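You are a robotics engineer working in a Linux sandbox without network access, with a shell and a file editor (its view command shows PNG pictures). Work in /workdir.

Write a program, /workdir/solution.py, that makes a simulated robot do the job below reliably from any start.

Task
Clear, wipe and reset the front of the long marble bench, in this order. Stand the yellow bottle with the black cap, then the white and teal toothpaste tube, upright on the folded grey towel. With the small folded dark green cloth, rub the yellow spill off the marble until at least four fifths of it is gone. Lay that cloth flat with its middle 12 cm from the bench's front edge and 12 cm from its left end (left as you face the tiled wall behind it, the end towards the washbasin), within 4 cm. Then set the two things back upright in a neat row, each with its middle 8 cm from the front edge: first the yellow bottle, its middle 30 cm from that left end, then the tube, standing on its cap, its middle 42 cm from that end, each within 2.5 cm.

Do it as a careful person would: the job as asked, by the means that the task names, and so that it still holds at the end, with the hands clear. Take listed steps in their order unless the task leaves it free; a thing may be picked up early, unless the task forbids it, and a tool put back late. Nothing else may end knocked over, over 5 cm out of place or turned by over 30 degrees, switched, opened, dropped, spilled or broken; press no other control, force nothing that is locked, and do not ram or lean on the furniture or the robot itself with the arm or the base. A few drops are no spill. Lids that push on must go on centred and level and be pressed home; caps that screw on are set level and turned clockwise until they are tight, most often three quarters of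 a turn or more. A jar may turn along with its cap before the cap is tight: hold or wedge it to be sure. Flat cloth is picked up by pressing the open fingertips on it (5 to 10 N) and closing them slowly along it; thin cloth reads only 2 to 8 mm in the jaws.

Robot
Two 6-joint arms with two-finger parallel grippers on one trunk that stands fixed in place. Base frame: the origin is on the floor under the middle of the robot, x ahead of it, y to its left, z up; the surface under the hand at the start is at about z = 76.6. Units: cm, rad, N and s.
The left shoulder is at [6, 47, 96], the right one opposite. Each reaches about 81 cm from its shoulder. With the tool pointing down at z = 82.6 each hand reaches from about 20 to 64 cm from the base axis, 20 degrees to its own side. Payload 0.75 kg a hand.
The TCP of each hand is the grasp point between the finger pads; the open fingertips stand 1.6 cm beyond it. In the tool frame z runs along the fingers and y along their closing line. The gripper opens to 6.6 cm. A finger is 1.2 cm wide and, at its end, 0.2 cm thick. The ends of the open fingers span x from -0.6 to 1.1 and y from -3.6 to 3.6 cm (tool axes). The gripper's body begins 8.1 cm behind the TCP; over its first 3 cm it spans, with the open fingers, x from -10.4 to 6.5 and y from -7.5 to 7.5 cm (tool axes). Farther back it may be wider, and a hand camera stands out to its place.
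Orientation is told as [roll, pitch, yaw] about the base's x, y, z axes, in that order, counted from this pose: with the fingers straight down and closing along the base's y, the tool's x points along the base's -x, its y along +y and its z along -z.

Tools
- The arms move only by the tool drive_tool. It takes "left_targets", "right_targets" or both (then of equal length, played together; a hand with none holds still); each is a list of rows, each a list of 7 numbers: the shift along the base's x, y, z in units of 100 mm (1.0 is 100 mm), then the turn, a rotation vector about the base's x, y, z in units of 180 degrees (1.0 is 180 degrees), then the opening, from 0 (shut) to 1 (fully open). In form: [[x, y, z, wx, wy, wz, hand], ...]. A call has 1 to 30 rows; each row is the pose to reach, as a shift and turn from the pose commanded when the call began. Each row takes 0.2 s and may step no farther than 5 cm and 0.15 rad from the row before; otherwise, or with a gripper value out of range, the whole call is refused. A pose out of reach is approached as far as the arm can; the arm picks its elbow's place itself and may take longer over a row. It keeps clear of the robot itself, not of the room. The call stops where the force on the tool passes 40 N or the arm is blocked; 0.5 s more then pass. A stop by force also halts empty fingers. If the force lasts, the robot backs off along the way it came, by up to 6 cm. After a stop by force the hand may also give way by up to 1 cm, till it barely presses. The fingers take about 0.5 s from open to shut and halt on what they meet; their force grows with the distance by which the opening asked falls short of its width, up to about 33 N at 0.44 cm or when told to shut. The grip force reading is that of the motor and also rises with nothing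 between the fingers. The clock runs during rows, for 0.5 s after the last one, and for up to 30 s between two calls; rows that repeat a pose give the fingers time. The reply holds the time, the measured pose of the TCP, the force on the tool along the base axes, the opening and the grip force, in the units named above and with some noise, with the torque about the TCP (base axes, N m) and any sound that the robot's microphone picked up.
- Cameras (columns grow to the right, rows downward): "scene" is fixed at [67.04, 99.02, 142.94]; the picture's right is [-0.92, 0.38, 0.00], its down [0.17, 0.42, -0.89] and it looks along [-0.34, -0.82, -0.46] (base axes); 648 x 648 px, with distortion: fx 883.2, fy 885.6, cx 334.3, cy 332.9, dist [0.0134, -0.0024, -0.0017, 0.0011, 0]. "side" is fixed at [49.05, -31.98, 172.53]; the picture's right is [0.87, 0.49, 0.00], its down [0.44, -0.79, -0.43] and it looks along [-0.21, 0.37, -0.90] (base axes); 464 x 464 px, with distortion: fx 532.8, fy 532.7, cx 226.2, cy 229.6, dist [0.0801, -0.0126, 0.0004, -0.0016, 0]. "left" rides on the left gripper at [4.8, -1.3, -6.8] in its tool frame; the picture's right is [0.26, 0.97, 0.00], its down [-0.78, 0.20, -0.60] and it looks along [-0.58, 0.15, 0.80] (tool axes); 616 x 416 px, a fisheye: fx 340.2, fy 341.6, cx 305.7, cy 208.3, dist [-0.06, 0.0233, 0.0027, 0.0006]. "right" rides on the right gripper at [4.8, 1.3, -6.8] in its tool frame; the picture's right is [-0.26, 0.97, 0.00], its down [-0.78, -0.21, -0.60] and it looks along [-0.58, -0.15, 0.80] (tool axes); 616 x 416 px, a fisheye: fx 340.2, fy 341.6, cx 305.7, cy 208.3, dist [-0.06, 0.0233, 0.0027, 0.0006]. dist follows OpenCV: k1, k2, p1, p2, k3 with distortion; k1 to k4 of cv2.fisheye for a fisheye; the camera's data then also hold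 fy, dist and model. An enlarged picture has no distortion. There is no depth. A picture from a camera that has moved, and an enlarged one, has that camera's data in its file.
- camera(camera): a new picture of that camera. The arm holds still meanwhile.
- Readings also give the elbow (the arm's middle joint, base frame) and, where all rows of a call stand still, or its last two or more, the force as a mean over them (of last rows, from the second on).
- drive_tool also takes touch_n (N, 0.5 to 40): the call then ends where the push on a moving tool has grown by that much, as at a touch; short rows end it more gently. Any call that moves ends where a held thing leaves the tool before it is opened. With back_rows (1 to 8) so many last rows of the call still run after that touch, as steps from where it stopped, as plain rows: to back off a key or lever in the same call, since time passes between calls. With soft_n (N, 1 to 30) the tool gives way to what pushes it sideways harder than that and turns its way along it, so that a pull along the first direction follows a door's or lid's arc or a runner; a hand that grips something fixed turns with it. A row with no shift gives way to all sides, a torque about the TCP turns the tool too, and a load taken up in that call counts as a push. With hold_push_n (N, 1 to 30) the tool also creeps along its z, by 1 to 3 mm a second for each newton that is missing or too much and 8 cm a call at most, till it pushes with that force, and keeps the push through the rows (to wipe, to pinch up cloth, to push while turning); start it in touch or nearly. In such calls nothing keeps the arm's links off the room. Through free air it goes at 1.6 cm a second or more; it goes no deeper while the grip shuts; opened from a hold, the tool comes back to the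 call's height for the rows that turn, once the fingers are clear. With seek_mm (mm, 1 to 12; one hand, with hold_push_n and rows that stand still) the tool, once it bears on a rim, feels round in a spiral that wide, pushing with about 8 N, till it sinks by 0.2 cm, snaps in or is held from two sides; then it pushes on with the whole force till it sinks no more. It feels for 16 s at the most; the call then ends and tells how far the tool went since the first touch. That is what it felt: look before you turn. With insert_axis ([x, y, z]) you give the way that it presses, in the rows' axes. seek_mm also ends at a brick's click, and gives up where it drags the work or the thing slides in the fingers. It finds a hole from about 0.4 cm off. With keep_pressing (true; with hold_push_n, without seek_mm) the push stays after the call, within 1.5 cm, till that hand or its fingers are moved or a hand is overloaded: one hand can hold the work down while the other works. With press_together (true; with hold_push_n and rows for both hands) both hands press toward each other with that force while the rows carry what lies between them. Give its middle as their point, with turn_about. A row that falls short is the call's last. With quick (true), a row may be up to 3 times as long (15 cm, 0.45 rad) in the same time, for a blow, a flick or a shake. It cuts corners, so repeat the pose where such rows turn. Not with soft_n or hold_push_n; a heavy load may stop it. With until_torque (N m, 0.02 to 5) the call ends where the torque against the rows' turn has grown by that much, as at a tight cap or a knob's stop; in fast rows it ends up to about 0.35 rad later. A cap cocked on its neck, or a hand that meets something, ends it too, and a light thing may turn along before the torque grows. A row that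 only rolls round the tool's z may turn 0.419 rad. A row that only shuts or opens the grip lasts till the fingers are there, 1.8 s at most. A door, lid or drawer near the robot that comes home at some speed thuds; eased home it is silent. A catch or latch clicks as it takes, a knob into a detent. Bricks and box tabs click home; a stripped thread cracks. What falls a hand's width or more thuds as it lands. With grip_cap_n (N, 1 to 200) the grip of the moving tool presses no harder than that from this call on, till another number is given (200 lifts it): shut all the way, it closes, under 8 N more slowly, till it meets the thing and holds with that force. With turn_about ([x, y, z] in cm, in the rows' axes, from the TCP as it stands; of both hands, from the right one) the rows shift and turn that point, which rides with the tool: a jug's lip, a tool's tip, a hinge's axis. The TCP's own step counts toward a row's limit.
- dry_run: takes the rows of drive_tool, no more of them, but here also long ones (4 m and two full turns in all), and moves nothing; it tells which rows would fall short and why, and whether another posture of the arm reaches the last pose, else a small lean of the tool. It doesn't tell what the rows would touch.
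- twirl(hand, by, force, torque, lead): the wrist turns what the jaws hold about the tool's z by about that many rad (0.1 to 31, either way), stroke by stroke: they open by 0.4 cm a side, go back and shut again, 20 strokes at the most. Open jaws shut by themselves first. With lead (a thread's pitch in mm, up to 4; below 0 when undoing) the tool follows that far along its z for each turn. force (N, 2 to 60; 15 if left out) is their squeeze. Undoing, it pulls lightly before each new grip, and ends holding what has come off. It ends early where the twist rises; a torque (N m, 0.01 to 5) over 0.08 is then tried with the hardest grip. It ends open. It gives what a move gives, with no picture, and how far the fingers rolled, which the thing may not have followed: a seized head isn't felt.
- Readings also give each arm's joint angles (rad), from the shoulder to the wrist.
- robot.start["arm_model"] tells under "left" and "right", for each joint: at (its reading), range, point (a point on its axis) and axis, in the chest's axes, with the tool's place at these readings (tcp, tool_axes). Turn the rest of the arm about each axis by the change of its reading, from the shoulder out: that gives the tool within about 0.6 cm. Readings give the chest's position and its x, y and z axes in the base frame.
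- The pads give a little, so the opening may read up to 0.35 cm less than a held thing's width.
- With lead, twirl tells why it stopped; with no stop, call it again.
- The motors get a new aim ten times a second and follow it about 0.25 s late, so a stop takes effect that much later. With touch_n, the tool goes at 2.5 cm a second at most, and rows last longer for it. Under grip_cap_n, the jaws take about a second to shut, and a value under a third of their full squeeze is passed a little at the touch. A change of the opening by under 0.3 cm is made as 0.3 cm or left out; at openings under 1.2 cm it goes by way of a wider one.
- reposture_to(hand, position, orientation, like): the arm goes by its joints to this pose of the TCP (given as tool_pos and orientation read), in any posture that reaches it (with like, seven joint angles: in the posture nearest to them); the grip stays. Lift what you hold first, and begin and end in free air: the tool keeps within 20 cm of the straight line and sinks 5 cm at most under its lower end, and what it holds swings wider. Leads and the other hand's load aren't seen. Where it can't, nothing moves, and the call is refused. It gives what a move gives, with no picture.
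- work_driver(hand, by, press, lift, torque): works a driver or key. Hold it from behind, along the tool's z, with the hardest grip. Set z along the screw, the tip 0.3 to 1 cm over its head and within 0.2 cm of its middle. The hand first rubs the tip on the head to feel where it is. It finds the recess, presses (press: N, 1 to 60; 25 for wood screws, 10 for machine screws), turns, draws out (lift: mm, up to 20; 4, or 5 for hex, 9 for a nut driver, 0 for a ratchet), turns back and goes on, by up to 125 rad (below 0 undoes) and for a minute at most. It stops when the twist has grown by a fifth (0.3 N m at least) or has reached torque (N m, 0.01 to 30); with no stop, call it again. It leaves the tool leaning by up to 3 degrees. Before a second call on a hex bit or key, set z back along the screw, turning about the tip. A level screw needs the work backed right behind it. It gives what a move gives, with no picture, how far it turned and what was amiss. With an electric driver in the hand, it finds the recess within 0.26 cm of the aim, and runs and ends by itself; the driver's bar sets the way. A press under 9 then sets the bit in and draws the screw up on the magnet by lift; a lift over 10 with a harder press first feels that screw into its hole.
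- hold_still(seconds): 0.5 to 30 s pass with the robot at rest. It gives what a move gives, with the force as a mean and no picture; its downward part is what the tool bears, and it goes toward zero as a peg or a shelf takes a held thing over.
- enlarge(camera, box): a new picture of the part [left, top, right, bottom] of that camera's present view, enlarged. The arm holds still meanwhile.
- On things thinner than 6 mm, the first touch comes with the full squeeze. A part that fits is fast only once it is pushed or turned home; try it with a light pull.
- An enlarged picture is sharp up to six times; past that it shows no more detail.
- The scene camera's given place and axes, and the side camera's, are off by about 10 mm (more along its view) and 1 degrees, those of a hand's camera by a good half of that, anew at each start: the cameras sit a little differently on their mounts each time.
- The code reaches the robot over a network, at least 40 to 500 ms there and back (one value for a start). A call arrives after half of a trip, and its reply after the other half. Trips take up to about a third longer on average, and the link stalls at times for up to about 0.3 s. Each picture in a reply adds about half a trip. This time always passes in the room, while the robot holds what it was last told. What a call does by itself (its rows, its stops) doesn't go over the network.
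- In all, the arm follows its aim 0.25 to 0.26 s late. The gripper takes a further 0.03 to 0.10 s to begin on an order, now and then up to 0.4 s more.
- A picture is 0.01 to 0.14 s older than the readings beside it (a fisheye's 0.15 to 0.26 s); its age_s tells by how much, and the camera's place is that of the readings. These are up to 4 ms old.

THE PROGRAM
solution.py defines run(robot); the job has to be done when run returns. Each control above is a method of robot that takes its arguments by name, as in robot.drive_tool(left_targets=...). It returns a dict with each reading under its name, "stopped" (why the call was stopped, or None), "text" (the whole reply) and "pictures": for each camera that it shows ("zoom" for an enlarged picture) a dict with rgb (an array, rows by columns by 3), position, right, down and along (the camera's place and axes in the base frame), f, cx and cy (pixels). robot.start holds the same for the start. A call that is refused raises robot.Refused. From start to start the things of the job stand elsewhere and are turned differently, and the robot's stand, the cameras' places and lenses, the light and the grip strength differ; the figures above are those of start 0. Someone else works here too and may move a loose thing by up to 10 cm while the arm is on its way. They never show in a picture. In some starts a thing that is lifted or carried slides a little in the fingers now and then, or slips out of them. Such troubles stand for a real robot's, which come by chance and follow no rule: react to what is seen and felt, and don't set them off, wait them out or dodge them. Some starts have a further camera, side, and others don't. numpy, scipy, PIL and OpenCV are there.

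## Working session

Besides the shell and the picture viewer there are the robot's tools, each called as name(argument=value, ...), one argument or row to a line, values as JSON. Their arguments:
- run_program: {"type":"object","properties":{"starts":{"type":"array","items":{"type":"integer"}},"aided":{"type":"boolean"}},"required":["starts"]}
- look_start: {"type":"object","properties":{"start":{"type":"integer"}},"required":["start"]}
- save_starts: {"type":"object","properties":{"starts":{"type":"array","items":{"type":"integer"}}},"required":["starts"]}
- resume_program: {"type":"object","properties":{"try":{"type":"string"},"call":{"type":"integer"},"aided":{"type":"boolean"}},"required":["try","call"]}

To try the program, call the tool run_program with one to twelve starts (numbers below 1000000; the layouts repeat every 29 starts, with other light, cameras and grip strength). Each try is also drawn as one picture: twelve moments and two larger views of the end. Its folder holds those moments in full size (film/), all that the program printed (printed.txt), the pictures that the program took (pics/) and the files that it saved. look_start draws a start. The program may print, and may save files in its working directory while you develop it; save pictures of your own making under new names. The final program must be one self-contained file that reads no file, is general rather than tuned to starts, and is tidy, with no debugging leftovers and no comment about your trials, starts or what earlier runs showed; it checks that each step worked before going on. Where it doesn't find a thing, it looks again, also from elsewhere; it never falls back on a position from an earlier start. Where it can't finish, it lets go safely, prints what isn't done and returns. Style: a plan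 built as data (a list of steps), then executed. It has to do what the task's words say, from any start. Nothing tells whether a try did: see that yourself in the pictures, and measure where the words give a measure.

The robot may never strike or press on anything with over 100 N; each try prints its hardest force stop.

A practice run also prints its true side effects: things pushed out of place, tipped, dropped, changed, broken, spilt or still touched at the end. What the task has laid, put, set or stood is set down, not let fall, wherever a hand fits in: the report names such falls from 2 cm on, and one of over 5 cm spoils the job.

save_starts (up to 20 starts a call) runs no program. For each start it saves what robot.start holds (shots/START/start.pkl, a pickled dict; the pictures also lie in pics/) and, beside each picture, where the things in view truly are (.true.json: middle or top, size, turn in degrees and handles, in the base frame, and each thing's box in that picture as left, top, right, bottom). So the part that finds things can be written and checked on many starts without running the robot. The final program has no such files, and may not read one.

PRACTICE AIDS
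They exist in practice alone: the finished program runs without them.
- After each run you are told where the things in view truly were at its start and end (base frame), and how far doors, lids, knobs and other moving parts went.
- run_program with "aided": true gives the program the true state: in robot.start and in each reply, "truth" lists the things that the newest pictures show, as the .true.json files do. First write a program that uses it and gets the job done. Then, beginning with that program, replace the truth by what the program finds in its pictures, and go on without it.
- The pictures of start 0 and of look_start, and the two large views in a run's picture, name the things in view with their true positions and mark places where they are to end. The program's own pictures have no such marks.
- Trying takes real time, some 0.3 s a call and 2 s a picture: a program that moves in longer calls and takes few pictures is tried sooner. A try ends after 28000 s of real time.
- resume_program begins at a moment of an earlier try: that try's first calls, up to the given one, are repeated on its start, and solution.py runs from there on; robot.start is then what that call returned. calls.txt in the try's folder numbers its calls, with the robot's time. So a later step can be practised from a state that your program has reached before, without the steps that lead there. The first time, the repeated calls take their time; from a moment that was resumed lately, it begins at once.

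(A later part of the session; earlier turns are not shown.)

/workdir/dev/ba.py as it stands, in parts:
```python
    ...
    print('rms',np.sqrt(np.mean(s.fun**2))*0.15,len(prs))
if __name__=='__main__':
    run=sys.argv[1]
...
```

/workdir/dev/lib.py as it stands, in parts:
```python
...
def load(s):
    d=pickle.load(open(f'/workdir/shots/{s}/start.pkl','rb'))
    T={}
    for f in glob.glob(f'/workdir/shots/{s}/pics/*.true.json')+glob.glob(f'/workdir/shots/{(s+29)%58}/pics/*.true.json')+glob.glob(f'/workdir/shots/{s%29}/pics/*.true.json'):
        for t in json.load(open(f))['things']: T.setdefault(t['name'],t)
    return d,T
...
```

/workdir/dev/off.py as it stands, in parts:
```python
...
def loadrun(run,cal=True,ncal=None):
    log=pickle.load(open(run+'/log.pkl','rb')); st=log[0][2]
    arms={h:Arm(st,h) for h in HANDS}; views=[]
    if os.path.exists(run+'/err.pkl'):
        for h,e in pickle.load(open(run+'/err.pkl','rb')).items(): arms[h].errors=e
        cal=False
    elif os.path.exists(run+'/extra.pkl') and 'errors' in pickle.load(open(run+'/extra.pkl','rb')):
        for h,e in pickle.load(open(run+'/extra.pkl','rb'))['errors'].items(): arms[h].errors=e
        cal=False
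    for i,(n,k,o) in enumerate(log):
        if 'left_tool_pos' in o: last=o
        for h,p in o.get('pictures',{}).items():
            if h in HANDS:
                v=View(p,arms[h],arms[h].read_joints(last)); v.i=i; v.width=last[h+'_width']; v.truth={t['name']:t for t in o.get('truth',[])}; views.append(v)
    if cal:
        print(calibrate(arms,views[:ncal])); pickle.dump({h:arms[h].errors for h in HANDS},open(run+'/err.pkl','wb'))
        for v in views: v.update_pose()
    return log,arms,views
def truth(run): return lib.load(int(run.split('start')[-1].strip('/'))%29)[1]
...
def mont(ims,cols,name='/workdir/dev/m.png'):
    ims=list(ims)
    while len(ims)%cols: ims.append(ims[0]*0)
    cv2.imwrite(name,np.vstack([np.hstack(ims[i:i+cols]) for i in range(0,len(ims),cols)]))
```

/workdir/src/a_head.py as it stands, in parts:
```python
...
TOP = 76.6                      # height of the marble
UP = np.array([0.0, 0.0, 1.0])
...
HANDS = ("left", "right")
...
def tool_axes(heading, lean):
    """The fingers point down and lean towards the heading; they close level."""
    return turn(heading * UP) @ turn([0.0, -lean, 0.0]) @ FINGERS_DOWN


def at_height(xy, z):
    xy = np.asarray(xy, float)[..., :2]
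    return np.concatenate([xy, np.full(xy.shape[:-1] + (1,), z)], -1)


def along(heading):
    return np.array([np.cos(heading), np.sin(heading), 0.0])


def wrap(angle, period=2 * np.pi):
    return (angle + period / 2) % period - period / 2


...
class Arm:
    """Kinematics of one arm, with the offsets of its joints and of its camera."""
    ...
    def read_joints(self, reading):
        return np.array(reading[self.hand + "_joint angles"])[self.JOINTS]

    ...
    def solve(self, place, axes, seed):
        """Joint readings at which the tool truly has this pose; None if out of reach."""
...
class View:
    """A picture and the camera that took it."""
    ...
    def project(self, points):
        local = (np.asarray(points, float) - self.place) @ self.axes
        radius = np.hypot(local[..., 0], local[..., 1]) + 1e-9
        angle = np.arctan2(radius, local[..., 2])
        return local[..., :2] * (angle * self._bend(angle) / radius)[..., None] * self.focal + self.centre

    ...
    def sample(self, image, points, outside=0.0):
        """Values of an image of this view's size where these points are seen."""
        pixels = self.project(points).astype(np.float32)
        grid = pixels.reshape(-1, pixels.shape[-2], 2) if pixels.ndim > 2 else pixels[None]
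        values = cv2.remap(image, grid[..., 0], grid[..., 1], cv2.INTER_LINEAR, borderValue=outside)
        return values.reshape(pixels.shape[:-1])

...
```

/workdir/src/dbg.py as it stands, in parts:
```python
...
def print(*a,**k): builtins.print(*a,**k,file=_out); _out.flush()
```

View /workdir/dev/m.png

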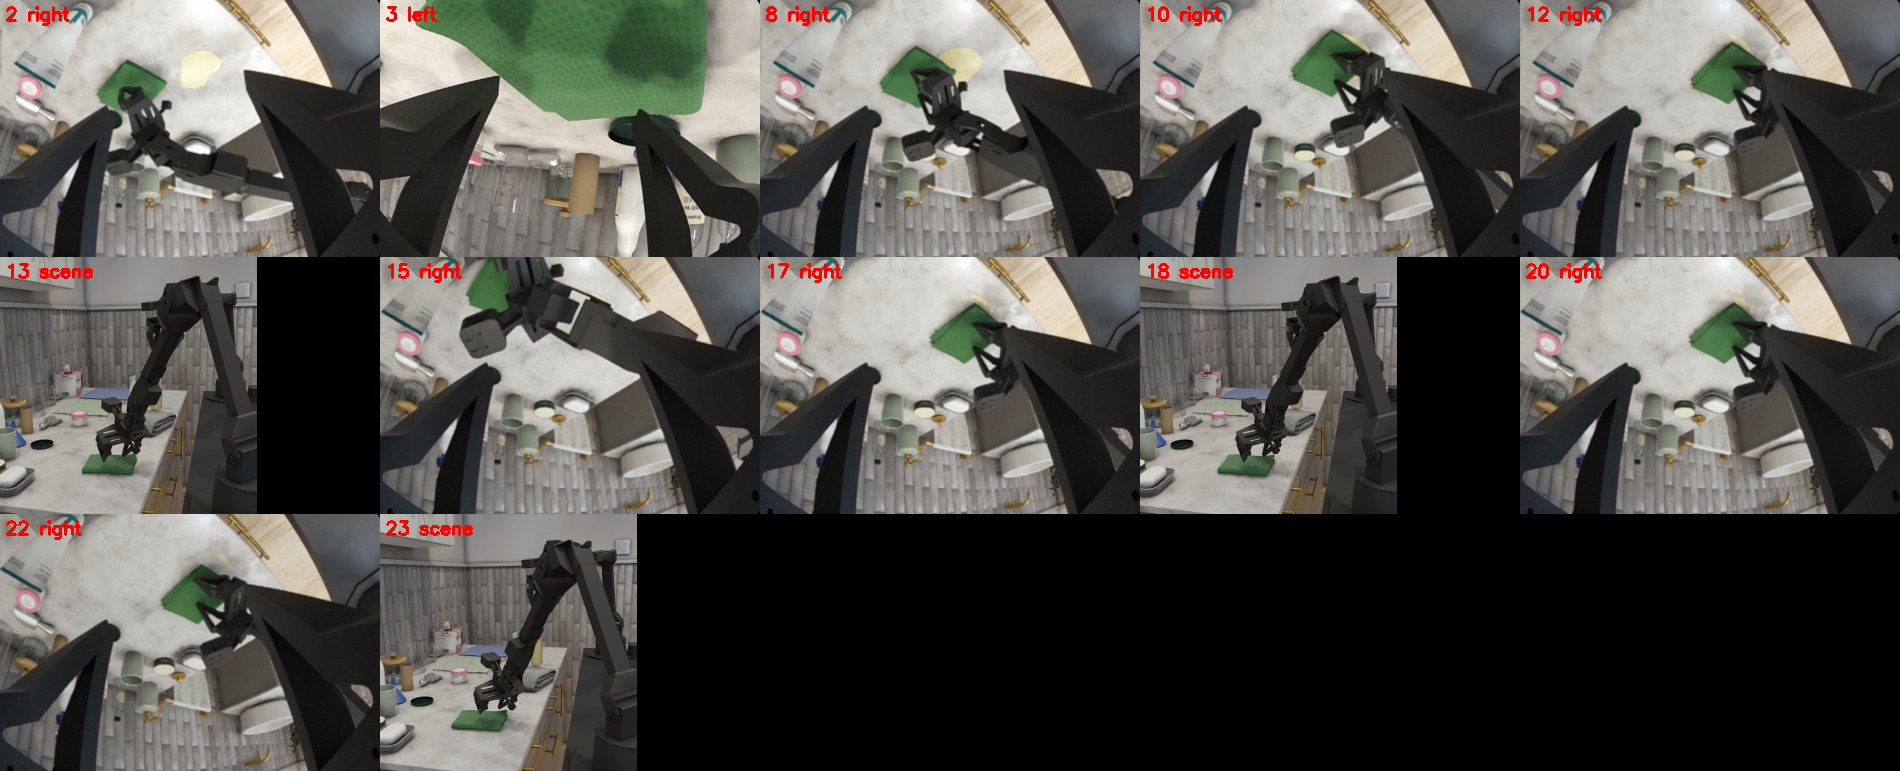

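```bash
cd /workdir && python - <<'E'
import sys; sys.path.insert(0,'dev')
from off import *
log=pickle.load(open('runs/009_start1/log.pkl','rb'))
for i in (9,11,14,16): print(i,[l for l in log[i][2]['text'].split('\n') if not l.startswith(('right','chest'))])
st=pickle.load(open('runs/007_start1/log.pkl','rb'))[0][2]
L=Arm(st,'left'); print(L.limits); print(st['arm_model']['left'])
for z in (80.3,87.5,93,103):
  print('z',z)
  for d in range(22,76,4):
    ok=[]
    for lean in range(-30,75,5):
        p=at_height(L.shoulder+d*along(-0.7),z); q=L.solve(p,tool_axes(-0.7,np.radians(lean)),L.home)
        if q is not None: ok.append(lean)
    print(d,ok[:1],ok[-1:],len(ok))
E
```

```text
9 ['t: 275.1', 'left_tool_pos: [40.83, 11.25, 80.39]', 'left_orientation: [0.045, -0.639, -0.783]', 'left_wrist_force: [5.0, -7.1, 5.6]', 'left_wrist_torque: [0.43, -0.28, 0.2]', 'left_width: 6.6', 'left_grasp_force: 0.0', 'left_joint angles: [0.827, 0.483, 0.0, 1.979, -1.044, 0.08, 1.075]', 'left_elbow: [18.99, 32.9, 119.8]', "left joints allow a turn about the tool's z of: [4.363, -1.92]"]
11 ['t: 277.5', 'left_tool_pos: [40.25, 16.57, 80.43]', 'left_orientation: [0.044, -0.613, -0.787]', 'left_wrist_force: [1.5, -4.9, 2.9]', 'left_wrist_torque: [0.31, -0.47, 0.3]', 'left_width: 6.6', 'left_grasp_force: 0.0', 'left_joint angles: [0.731, 0.398, 0.0, 2.135, -1.815, 0.012, 1.768]', 'left_elbow: [18.69, 35.61, 121.31]', 'left hand out of reach, approached as far as the arm can: row 7 (row 7: joint 4 at its end (1 is at the shoulder); short by 1.0 cm and 0.0 rad)', "left joints allow a turn about the tool's z of: [5.934, -0.175]"]
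14 ['t: 282.1', 'left_tool_pos: [40.52, -6.0, 80.42]', 'left_orientation: [0.045, -0.634, -0.782]', 'left_wrist_force: [-7.2, 18.4, 15.3]', 'left_wrist_torque: [-0.22, -0.36, -0.13]', 'left_width: 6.6', 'left_grasp_force: 0.2', 'left_joint angles: [1.058, 0.833, 0.0, 1.272, -0.463, 0.476, 0.642]', 'left_elbow: [18.8, 24.21, 111.8]', "left joints allow a turn about the tool's z of: [3.665, -2.269]"]
16 ['t: 286.4', 'left_tool_pos: [40.21, 16.56, 80.39]', 'left_orientation: [0.044, -0.611, -0.797]', 'left_wrist_force: [1.1, -7.3, 2.1]', 'left_wrist_torque: [0.19, -0.23, 0.24]', 'left_width: 6.58', 'left_grasp_force: 0.1', 'left_joint angles: [0.73, 0.4, 0.0, 2.133, -1.655, 0.005, 1.599]', 'left_elbow: [18.79, 35.61, 121.32]', "left joints allow a turn about the tool's z of: [5.934, 0.0]"]
[[-3.05  3.05]
 [-1.82  1.22]
 [ 0.03  3.11]
 [-3.05  3.05]
 [-1.83  2.2 ]
 [-3.05  3.05]]
{'at': [0.67893, 0.01257, 0.0, 1.63747, 0.00122, 1.50308, 0.67754], 'range': [[-3.05433, 3.05433], [-1.81514, 1.22173], [0.0, 0.0], [0.03491, 3.10669], [-3.05433, 3.05433], [-1.8326, 2.19911], [-3.05433, 3.05433]], 'point': [[6.0, 47.0, -4.8], [6.0, 47.0, 0.0], [6.0, 47.0, 0.0], [10.93, 43.02, 29.92], [26.44, 30.5, 28.34], [34.2, 24.25, 27.55], [34.1, 24.31, 17.07]], 'axis': [[0.0, 0.0, -1.0], [0.6279, 0.7783, 0.0], [0.0, 0.0, 0.0], [0.6279, 0.7783, 0.0], [-0.7758, 0.626, 0.0792], [0.6279, 0.7783, -0.0012], [0.0098, -0.0064, 0.9999]], 'slides': [False, False, False, False, False, False, False], 'tcp': [34.01, 24.37, 7.57], 'tool_axes': [[-1.0, 0.0004, 0.009], [0.0004, 1.0, 0.0063], [-0.009, 0.0064, -0.9999]]}
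z 80.3
22 [-30] [55] 18
26 [-30] [65] 20
30 [-30] [70] 21
34 [-30] [70] 21
38 [-30] [70] 21
42 [-30] [70] 21
46 [-30] [70] 21
50 [-30] [70] 21
54 [-15] [70] 18
58 [-5] [70] 16
62 [10] [70] 13
66 [20] [70] 11
70 [30] [70] 9
74 [50] [70] 5
z 87.5
22 [-30] [50] 17
26 [-30] [70] 21
30 [-30] [70] 21
34 [-30] [70] 21
38 [-30] [70] 21
42 [-30] [70] 21
46 [-30] [70] 21
50 [-25] [70] 20
54 [-15] [70] 18
58 [0] [70] 15
62 [10] [70] 13
66 [20] [70] 11
70 [35] [70] 8
74 [45] [70] 6
z 93
22 [-30] [60] 19
26 [-30] [70] 21
30 [-30] [70] 21
34 [-30] [70] 21
38 [-30] [70] 21
42 [-30] [70] 21
46 [-30] [70] 21
50 [-25] [70] 20
54 [-10] [70] 17
58 [0] [70] 15
62 [15] [70] 12
66 [25] [70] 10
70 [35] [70] 8
74 [50] [70] 5
z 103
22 [-30] [70] 21
26 [-30] [70] 21
30 [-30] [70] 21
34 [-30] [70] 20
38 [-30] [70] 21
42 [-25] [70] 20
46 [-20] [70] 19
50 [-10] [70] 17
54 [0] [70] 15
58 [15] [70] 12
62 [25] [70] 10
66 [35] [65] 7
70 [45] [70] 6
74 [55] [70] 4
```

```bash
cd /workdir && cat > dev/t7.py <<'E'
import sys; sys.path.insert(0,'/workdir/dev')
from off import *
def loadres(run,base):
    log=pickle.load(open(run+'/log.pkl','rb')); st=pickle.load(open(base+'/log.pkl','rb'))[0][2]
    arms={h:Arm(st,h) for h in HANDS}; views=[]
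    for h,e in pickle.load(open(run+'/extra.pkl','rb'))['errors'].items(): arms[h].errors=e
    for i,(n,k,o) in enumerate(log):
        if 'left_tool_pos' in o: last=o
        for h,p in o.get('pictures',{}).items():
            if h in HANDS:
                v=View(p,arms[h],arms[h].read_joints(last)); v.i=i; v.truth={t['name']:t for t in o.get('truth',[])}; views.append(v)
    return log,arms,views
def ortho(v,x=(25,60),y=(-5,35),c=0.1,z=TOP):
    G=at_height(np.stack(np.meshgrid(np.arange(x[1],x[0],-c),np.arange(y[1],y[0],-c),indexing='ij'),-1),z)
    im=np.stack([v.sample(v.rgb[...,k].astype(np.float32),G) for k in (2,1,0)],-1).astype(np.uint8)
    for xx in range(int(x[0]),int(x[1]),5): cv2.line(im,(0,int((x[1]-xx)/c)),(8,int((x[1]-xx)/c)),(0,0,255)); cv2.putText(im,str(xx),(10,int((x[1]-xx)/c)+4),0,0.35,(0,0,255))
    for yy in range(int(y[0]),int(y[1]),5): cv2.putText(im,str(yy),(int((y[1]-yy)/c)-6,10),0,0.35,(0,0,255))
    cv2.putText(im,str(v.i),(50,40),0,0.7,(255,0,0),2)
    return im
if __name__=='__main__':
    log,arms,views=loadres(sys.argv[1],'/workdir/runs/007_start1')
    mont([ortho(v) for v in views if v.arm.hand=='right'],4)
E
python dev/t7.py runs/009_start1
```

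```text
(no output)
```

View /workdir/dev/m.png

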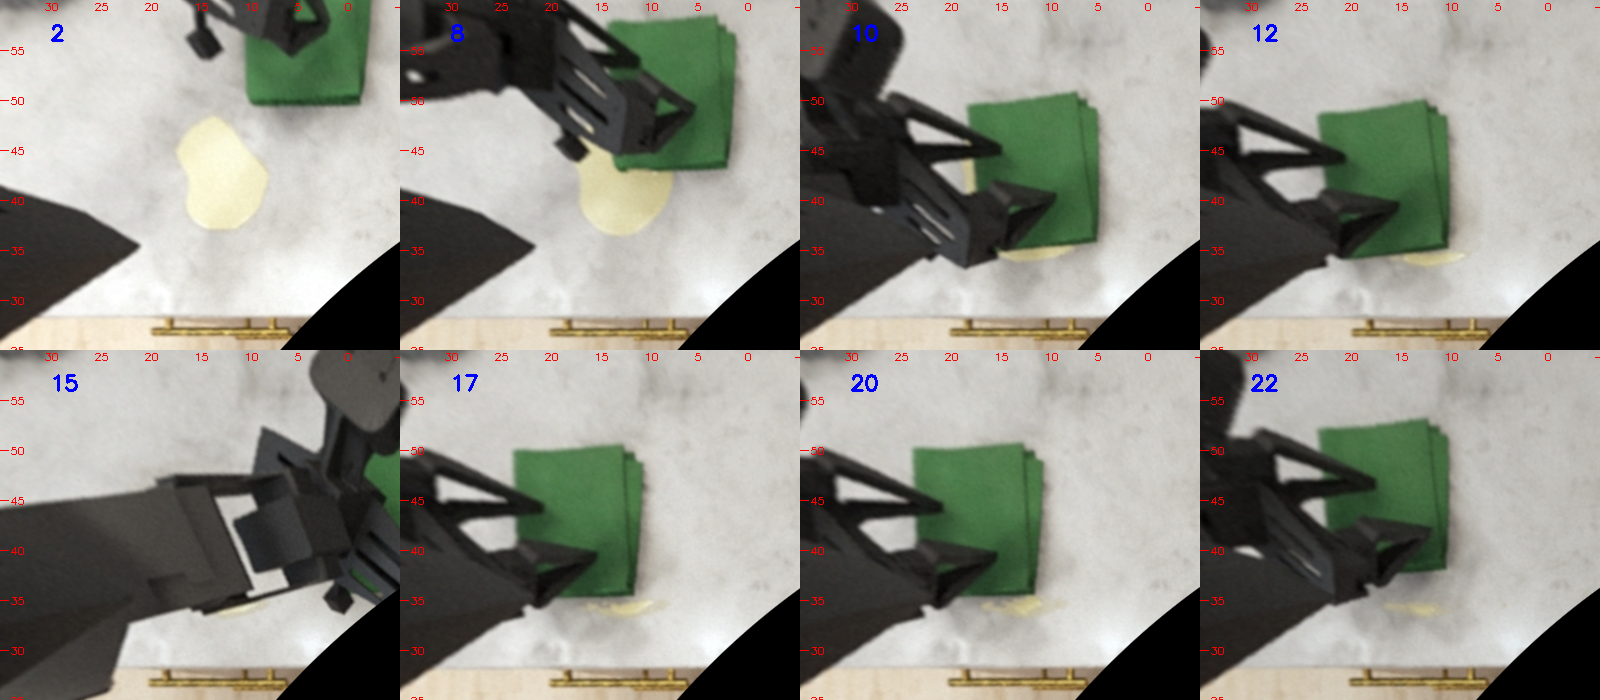

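```bash
cd /workdir && cat > dev/t8.py <<'E'
import sys; sys.path.insert(0,'/workdir/dev')
from off import *
for s in (1,2,3,4,5,7):
    run=f'/workdir/runs/004_start{s}'; log,arms,views=loadrun(run); T=truth(run)
    b=np.array(T['hand wash bottle']['centre']); t=np.array(T['toothpaste tube']['centre']); w=np.array(T['folded hand towel']['centre']); c=np.array(T['folded cleaning cloth']['centre']); F=T['front of the bench']['top']; x0=F[0]-13; y0=F[1]+67
    P={'bot':at_height(b,83),'botlow':at_height(b,78.5),'cap':at_height(b,92.8),'band':at_height(t,81),'crimp':at_height(t,92.85),'white':at_height(t,88),'towel':at_height(w,82),'cloth':at_height(c,78.6),'spill':np.array([x0+14,y0-29.5,TOP]),'floor':np.array([x0-1.5,10,TOP]),'left':np.array([x0+10,y0+2,TOP]),'lid':np.array([x0+41,y0-37,77])}
    print('start',s,'marble rgb',np.median([np.median(v.rgb[np.abs(v.light)<0.03],0) for v in views if v.arm.hand=='left'],0),np.median([np.median(v.rgb[np.abs(v.light)<0.03],0) for v in views if v.arm.hand=='right'],0))
    for n,p in P.items():
        vals=[]
        for v in views:
            fm=np.percentile([u.light for u in views if u.arm is v.arm][:1],75,axis=0) if 0 else None
            x=[v.sample(im,p[None],np.nan)[0] for im in (v.light,v.red,v.yellow)]
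            if np.isfinite(x[0]) and (x[0]>-1.4 or n in('cap','lid')): vals.append(x)
        vals=np.array(vals)
        if len(vals): print(f'  {n:7s}',len(vals),*[np.percentile(vals[:,k],[25,50,75]) for k in range(3)])
E
python dev/t8.py
```

```text
start 1 marble rgb [223. 217. 205.] [212. 209. 203.]
  bot     15 [-0.37 -0.27 -0.25] [0.05 0.08 0.08] [0.22 0.3  0.33]
  botlow  16 [-0.37 -0.28 -0.24] [0.04 0.06 0.09] [0.22 0.31 0.36]
  cap     17 [-1.84 -1.58 -1.38] [0.02 0.03 0.04] [0.04 0.06 0.06]
  band    19 [-0.86 -0.73  0.03] [-0.62 -0.07 -0.02] [-0.32 -0.03 -0.03]
  crimp   15 [-0.85 -0.75 -0.64] [-0.6  -0.4  -0.23] [-0.33 -0.18 -0.08]
  white   17 [-0.15 -0.05  0.05] [-0.04 -0.02 -0.02] [-0.03 -0.02  0.02]
  towel   12 [-0.47 -0.33 -0.27] [-0.    0.    0.01] [-0.01  0.    0.01]
  cloth   16 [-0.77 -0.68 -0.64] [-0.46 -0.43 -0.39] [0.21 0.23 0.24]
  spill   17 [-0.    0.02  0.06] [0.   0.   0.01] [0.11 0.12 0.14]
  floor   11 [-0.86 -0.3  -0.22] [0.11 0.11 0.13] [0.19 0.21 0.26]
  left    8 [-0.29 -0.27 -0.21] [0.08 0.11 0.12] [0.16 0.21 0.23]
  lid     22 [-1.78 -1.68 -1.64] [-0.41 -0.37 -0.1 ] [-0.13 -0.09 -0.06]
start 2 marble rgb [215. 210. 202.] [224. 219. 214.]
  bot     14 [-0.41 -0.35 -0.29] [0.03 0.05 0.08] [0.11 0.28 0.4 ]
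  botlow  13 [-0.36 -0.32 -0.29] [0.03 0.05 0.09] [0.16 0.23 0.38]
  cap     17 [-1.69 -1.45 -1.1 ] [0.01 0.01 0.02] [0.01 0.02 0.03]
  band    16 [-0.69 -0.28 -0.1 ] [-0.59 -0.04  0.  ] [-0.3  -0.02  0.02]
  crimp   12 [-0.19 -0.12 -0.03] [-0.1  -0.04 -0.03] [-0.05 -0.02  0.  ]
  white   16 [-0.1  -0.01  0.04] [-0.06 -0.02 -0.01] [-0.02 -0.01  0.02]
  towel   11 [-0.33 -0.32 -0.3 ] [-0.02 -0.02 -0.02] [-0.02 -0.02 -0.02]
  cloth   18 [-0.76 -0.71 -0.65] [-0.5  -0.49 -0.44] [0.19 0.21 0.22]
  spill   16 [0.   0.02 0.05] [0.   0.01 0.01] [0.09 0.1  0.12]
  floor   7 [-1.19 -1.1   0.04] [0.04 0.05 0.12] [0.08 0.12 0.22]
  left    8 [-0.19 -0.12 -0.06] [0.05 0.08 0.09] [0.11 0.15 0.18]
  lid     22 [-1.72 -1.62 -1.45] [-0.42 -0.4  -0.12] [-0.12 -0.1  -0.06]
start 3 marble rgb [224. 222. 209.] [216. 204. 196.]
  bot     14 [-0.49 -0.39 -0.23] [0.04 0.07 0.09] [0.2  0.24 0.28]
  botlow  16 [-0.39 -0.34 -0.2 ] [0.03 0.06 0.1 ] [0.18 0.24 0.37]
  cap     16 [-1.7  -1.34 -1.24] [-0.01  0.01  0.02] [-0.    0.02  0.04]
  band    18 [-0.16 -0.05  0.03] [-0.01 -0.    0.  ] [-0.01  0.01  0.02]
  crimp   12 [-0.42 -0.07 -0.03] [-0.05 -0.01 -0.  ] [-0.01  0.    0.02]
  white   17 [-0.04  0.    0.03] [-0.01 -0.01 -0.  ] [-0.01 -0.    0.  ]
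  towel   11 [-0.4  -0.35 -0.33] [-0.01 -0.01 -0.  ] [-0.02 -0.02 -0.01]
  cloth   16 [-0.73 -0.71 -0.64] [-0.5  -0.49 -0.43] [0.2  0.21 0.22]
  spill   18 [0.01 0.03 0.07] [0.   0.01 0.01] [0.1  0.12 0.12]
  floor   10 [-0.79 -0.39 -0.16] [0.05 0.12 0.18] [0.15 0.23 0.42]
  left    9 [-0.25 -0.12 -0.06] [0.05 0.06 0.08] [0.11 0.12 0.18]
  lid     22 [-1.68 -1.55 -1.48] [-0.41 -0.38 -0.34] [-0.13 -0.11 -0.07]
start 4 marble rgb [218. 206. 198.] [178. 167. 161.]
  bot     12 [-0.46 -0.33 -0.25] [0.05 0.09 0.1 ] [0.29 0.34 0.41]
  botlow  13 [-0.44 -0.38 -0.23] [0.05 0.07 0.09] [0.25 0.31 0.39]
  cap     14 [-1.88 -1.2  -1.07] [0.02 0.03 0.04] [0.02 0.03 0.04]
  band    17 [-0.83 -0.44  0.02] [-0.59 -0.16 -0.02] [-0.28 -0.06 -0.01]
  crimp   13 [-0.88 -0.8  -0.66] [-0.49 -0.46 -0.35] [-0.26 -0.25 -0.19]
  white   15 [-0.24  0.05  0.07] [-0.07 -0.03 -0.02] [-0.02 -0.02 -0.01]
  towel   15 [-0.41 -0.36 -0.33] [-0.01 -0.    0.  ] [-0.02 -0.01 -0.  ]
  cloth   16 [-0.74 -0.7  -0.67] [-0.48 -0.46 -0.45] [0.21 0.22 0.23]
  spill   15 [-0.01  0.01  0.08] [0.01 0.01 0.02] [0.18 0.19 0.2 ]
  floor   8 [-0.93 -0.04  0.05] [0.05 0.06 0.16] [0.11 0.12 0.22]
  left    7 [-0.34 -0.28 -0.09] [0.08 0.14 0.14] [0.16 0.2  0.22]
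  lid     22 [-1.72 -1.65 -1.56] [-0.42 -0.38 -0.34] [-0.13 -0.11 -0.08]
start 5 marble rgb [226. 216. 207.] [200. 195. 192.]
  bot     16 [-0.38 -0.33 -0.25] [0.05 0.06 0.09] [0.28 0.36 0.41]
  botlow  18 [-0.35 -0.29 -0.22] [0.04 0.06 0.09] [0.19 0.29 0.39]
  cap     18 [-1.79 -1.18 -1.04] [-0.    0.    0.02] [-0.   -0.    0.02]
  band    19 [-0.11 -0.07 -0.  ] [-0.01 -0.   -0.  ] [0.   0.01 0.01]
  crimp   17 [-0.56 -0.21 -0.07] [-0.16 -0.08 -0.03] [-0.09 -0.01 -0.  ]
  white   17 [-0.01  0.03  0.06] [-0.01 -0.   -0.  ] [0.   0.01 0.01]
  towel   13 [-0.47 -0.26 -0.25] [-0.02 -0.02 -0.02] [-0.04 -0.04 -0.03]
  cloth   14 [-0.68 -0.66 -0.63] [-0.51 -0.49 -0.46] [0.17 0.18 0.19]
  spill   17 [0.   0.01 0.03] [0.01 0.02 0.02] [0.12 0.13 0.14]
  floor   9 [-1.16 -0.13 -0.02] [0.05 0.06 0.14] [0.1  0.12 0.21]
  left    9 [-0.27 -0.12 -0.02] [0.05 0.08 0.1 ] [0.11 0.14 0.19]
  lid     22 [-1.69 -1.6  -1.54] [-0.42 -0.4  -0.37] [-0.13 -0.12 -0.08]
start 7 marble rgb [204. 204. 200.] [222. 211. 204.]
  bot     17 [-0.37 -0.34 -0.25] [0.03 0.07 0.1 ] [0.23 0.32 0.4 ]
  botlow  17 [-0.33 -0.28 -0.23] [0.03 0.06 0.1 ] [0.1  0.26 0.37]
  cap     18 [-1.58 -1.38 -1.32] [-0.01 -0.    0.01] [-0.01  0.01  0.04]
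  band    16 [-0.62 -0.29 -0.09] [-0.46 -0.09 -0.02] [-0.22 -0.03 -0.  ]
  crimp   14 [-0.78 -0.49 -0.29] [-0.32 -0.25 -0.14] [-0.17 -0.1  -0.08]
  white   15 [-0.23 -0.08  0.04] [-0.09 -0.02 -0.01] [-0.02 -0.01 -0.01]
  towel   12 [-0.38 -0.36 -0.32] [-0.02 -0.02 -0.01] [-0.02 -0.02 -0.02]
  cloth   16 [-0.76 -0.72 -0.7 ] [-0.48 -0.45 -0.42] [0.19 0.2  0.21]
  spill   19 [0.01 0.03 0.06] [0.   0.01 0.02] [0.13 0.15 0.16]
  floor   15 [-0.77 -0.5  -0.33] [0.1  0.13 0.16] [0.18 0.22 0.46]
  left    8 [-0.3  -0.27 -0.24] [0.11 0.12 0.12] [0.2  0.2  0.21]
  lid     22 [-1.81 -1.7  -1.56] [-0.43 -0.41 -0.36] [-0.15 -0.12 -0.08]
```

```bash
cd /workdir && cat > dev/t9.py <<'E'
import sys; sys.path.insert(0,'/workdir/dev')
from off import *
ims=[]
for s in (1,4,5):
    run=f'/workdir/runs/004_start{s}'; log,arms,views=loadrun(run); T=truth(run)
    for name in ('toothpaste tube','hand wash bottle'):
      t=np.array(T[name]['centre']); n=0
      for v in views:
        u=(t-v.place); u[2]=0; d=np.linalg.norm(u); u/=d; side=np.cross(UP,u)
        px=v.project(np.array([at_height(t,77),at_height(t,93)]))
        if d<12 or not ((px>0)&(px<[616,416])).all() or v.sample(v.light,t[None])[0]<-1.2 : continue
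        G=at_height(t,TOP)+np.arange(19,-2,-0.05)[:,None,None]*UP+np.arange(4,-4,-0.05)[None,:,None]*side
        im=np.stack([v.sample(v.rgb[...,k].astype(np.float32),G) for k in (2,1,0)],-1).astype(np.uint8)
        for z in range(0,19,2): cv2.line(im,(0,int((19-z)/.05)),(8,int((19-z)/.05)),(0,0,255)); cv2.putText(im,str(z),(10,int((19-z)/.05)+4),0,0.35,(0,0,255))
        cv2.putText(im,f"{np.degrees(wrap(np.arctan2(u[1],u[0])-np.radians(T[name]['yaw']))):.0f} e{np.degrees(np.arctan2(v.place[2]-85,d)):.0f}",(60,12),0,0.45,(255,0,0))
        ims.append(im); n+=1
        if n==(6 if name[0]=='t' else 2): break
mont(ims,12)
E
python dev/t9.py
```

```text
(no output)
```

View /workdir/dev/m.png

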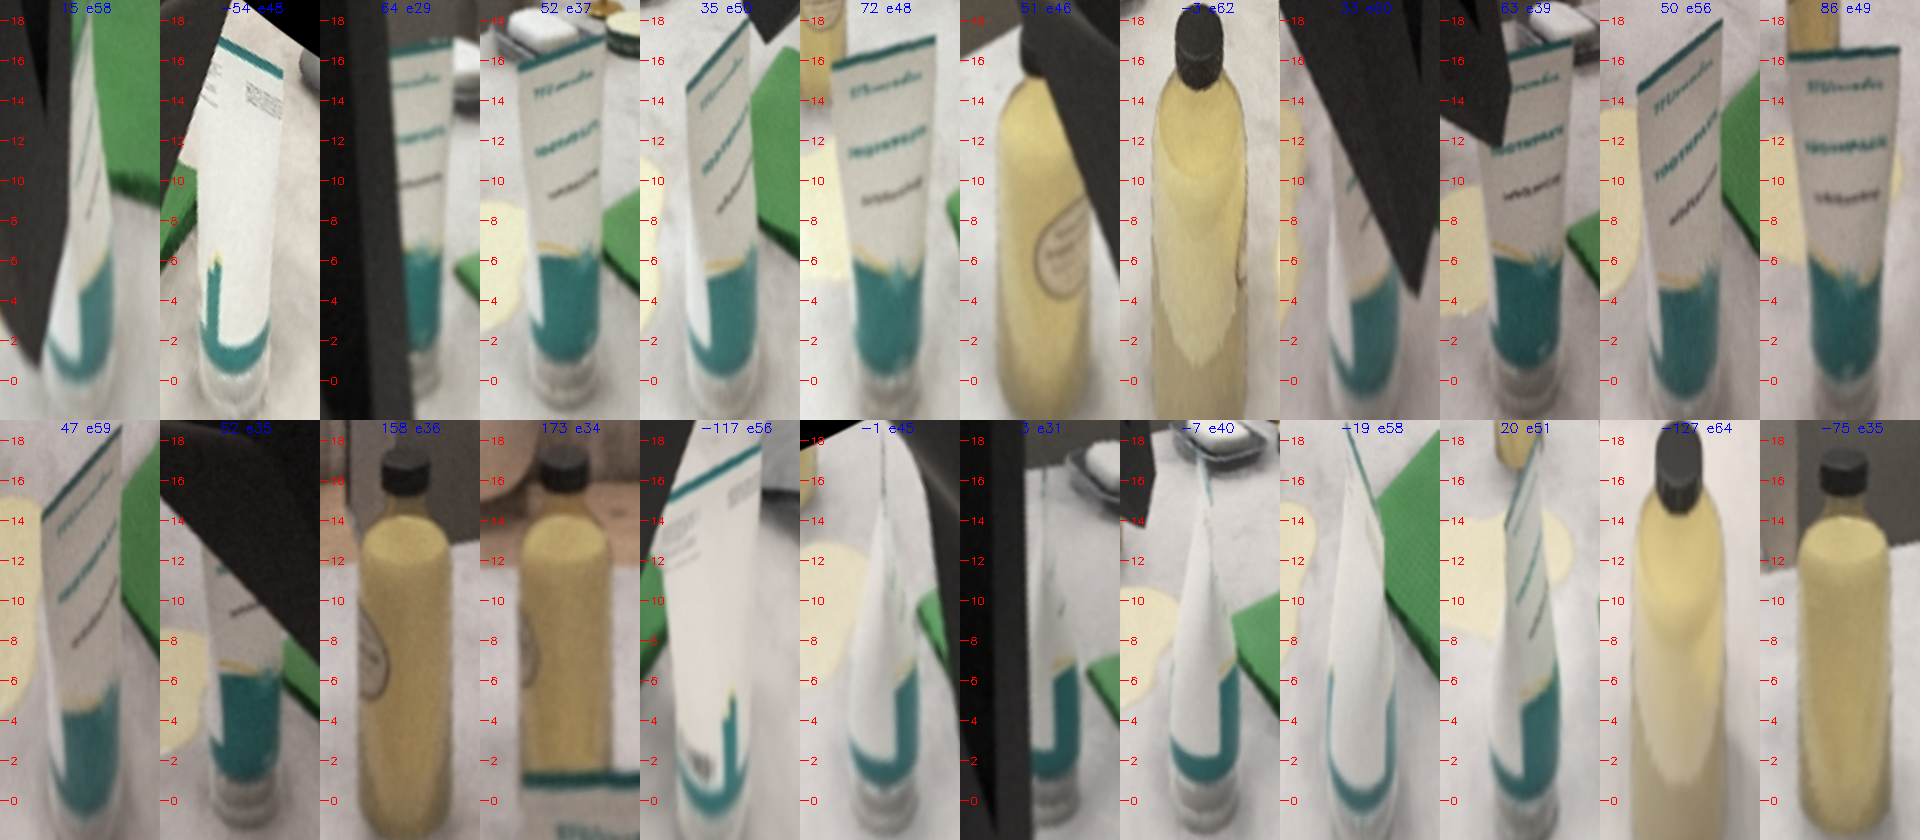

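```bash
cd /workdir && cat > dev/t10.py <<'E'
import sys; sys.path.insert(0,'/workdir/dev')
from off import *
ims=[]
for s in (1,2,3,4,5,7):
    run=f'/workdir/runs/004_start{s}'; log,arms,views=loadrun(run); T=truth(run)
    t=np.array(T['toothpaste tube']['centre']); yaw=np.radians(T['toothpaste tube']['yaw'])
    h=np.arange(17,0,-0.05)[:,None]; a=np.radians(np.arange(0,360,1.2))[None,:]
    f=np.clip((h-2.3)/14.2,0,1); A=1.75+1.05*f; B=1.75*(1-f**1.4)+0.05
    u,w=along(yaw),along(yaw+np.pi/2)
    P=at_height(t,TOP)+h[...,None]*UP+(A*np.cos(a))[...,None]*u+(B*np.sin(a))[...,None]*w
    N=(B*np.cos(a))[...,None]*u+(A*np.sin(a))[...,None]*w; N/=np.linalg.norm(N,axis=-1,keepdims=True)
    acc=0;W=0
    for v in views:
        d=v.place-P; r=np.linalg.norm(d,axis=-1); wt=np.clip((d*N).sum(-1)/r-0.15,0,1)**2/r**2*(v.sample(v.light,P,-5)>-1.4)
        acc=acc+wt[...,None]*np.stack([v.sample(v.rgb[...,k].astype(np.float32),P) for k in (2,1,0)],-1); W=W+wt
    im=(acc/(W[...,None]+1e-12)).astype(np.uint8)
    for z in range(0,17,1): cv2.line(im,(0,int((17-z)/.05)),(8,int((17-z)/.05)),(0,0,255)); cv2.putText(im,str(z),(10,int((17-z)/.05)+4),0,0.35,(0,0,255))
    ims.append(im)
mont(ims,6)
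E
python dev/t10.py
```

```text
(no output)
```

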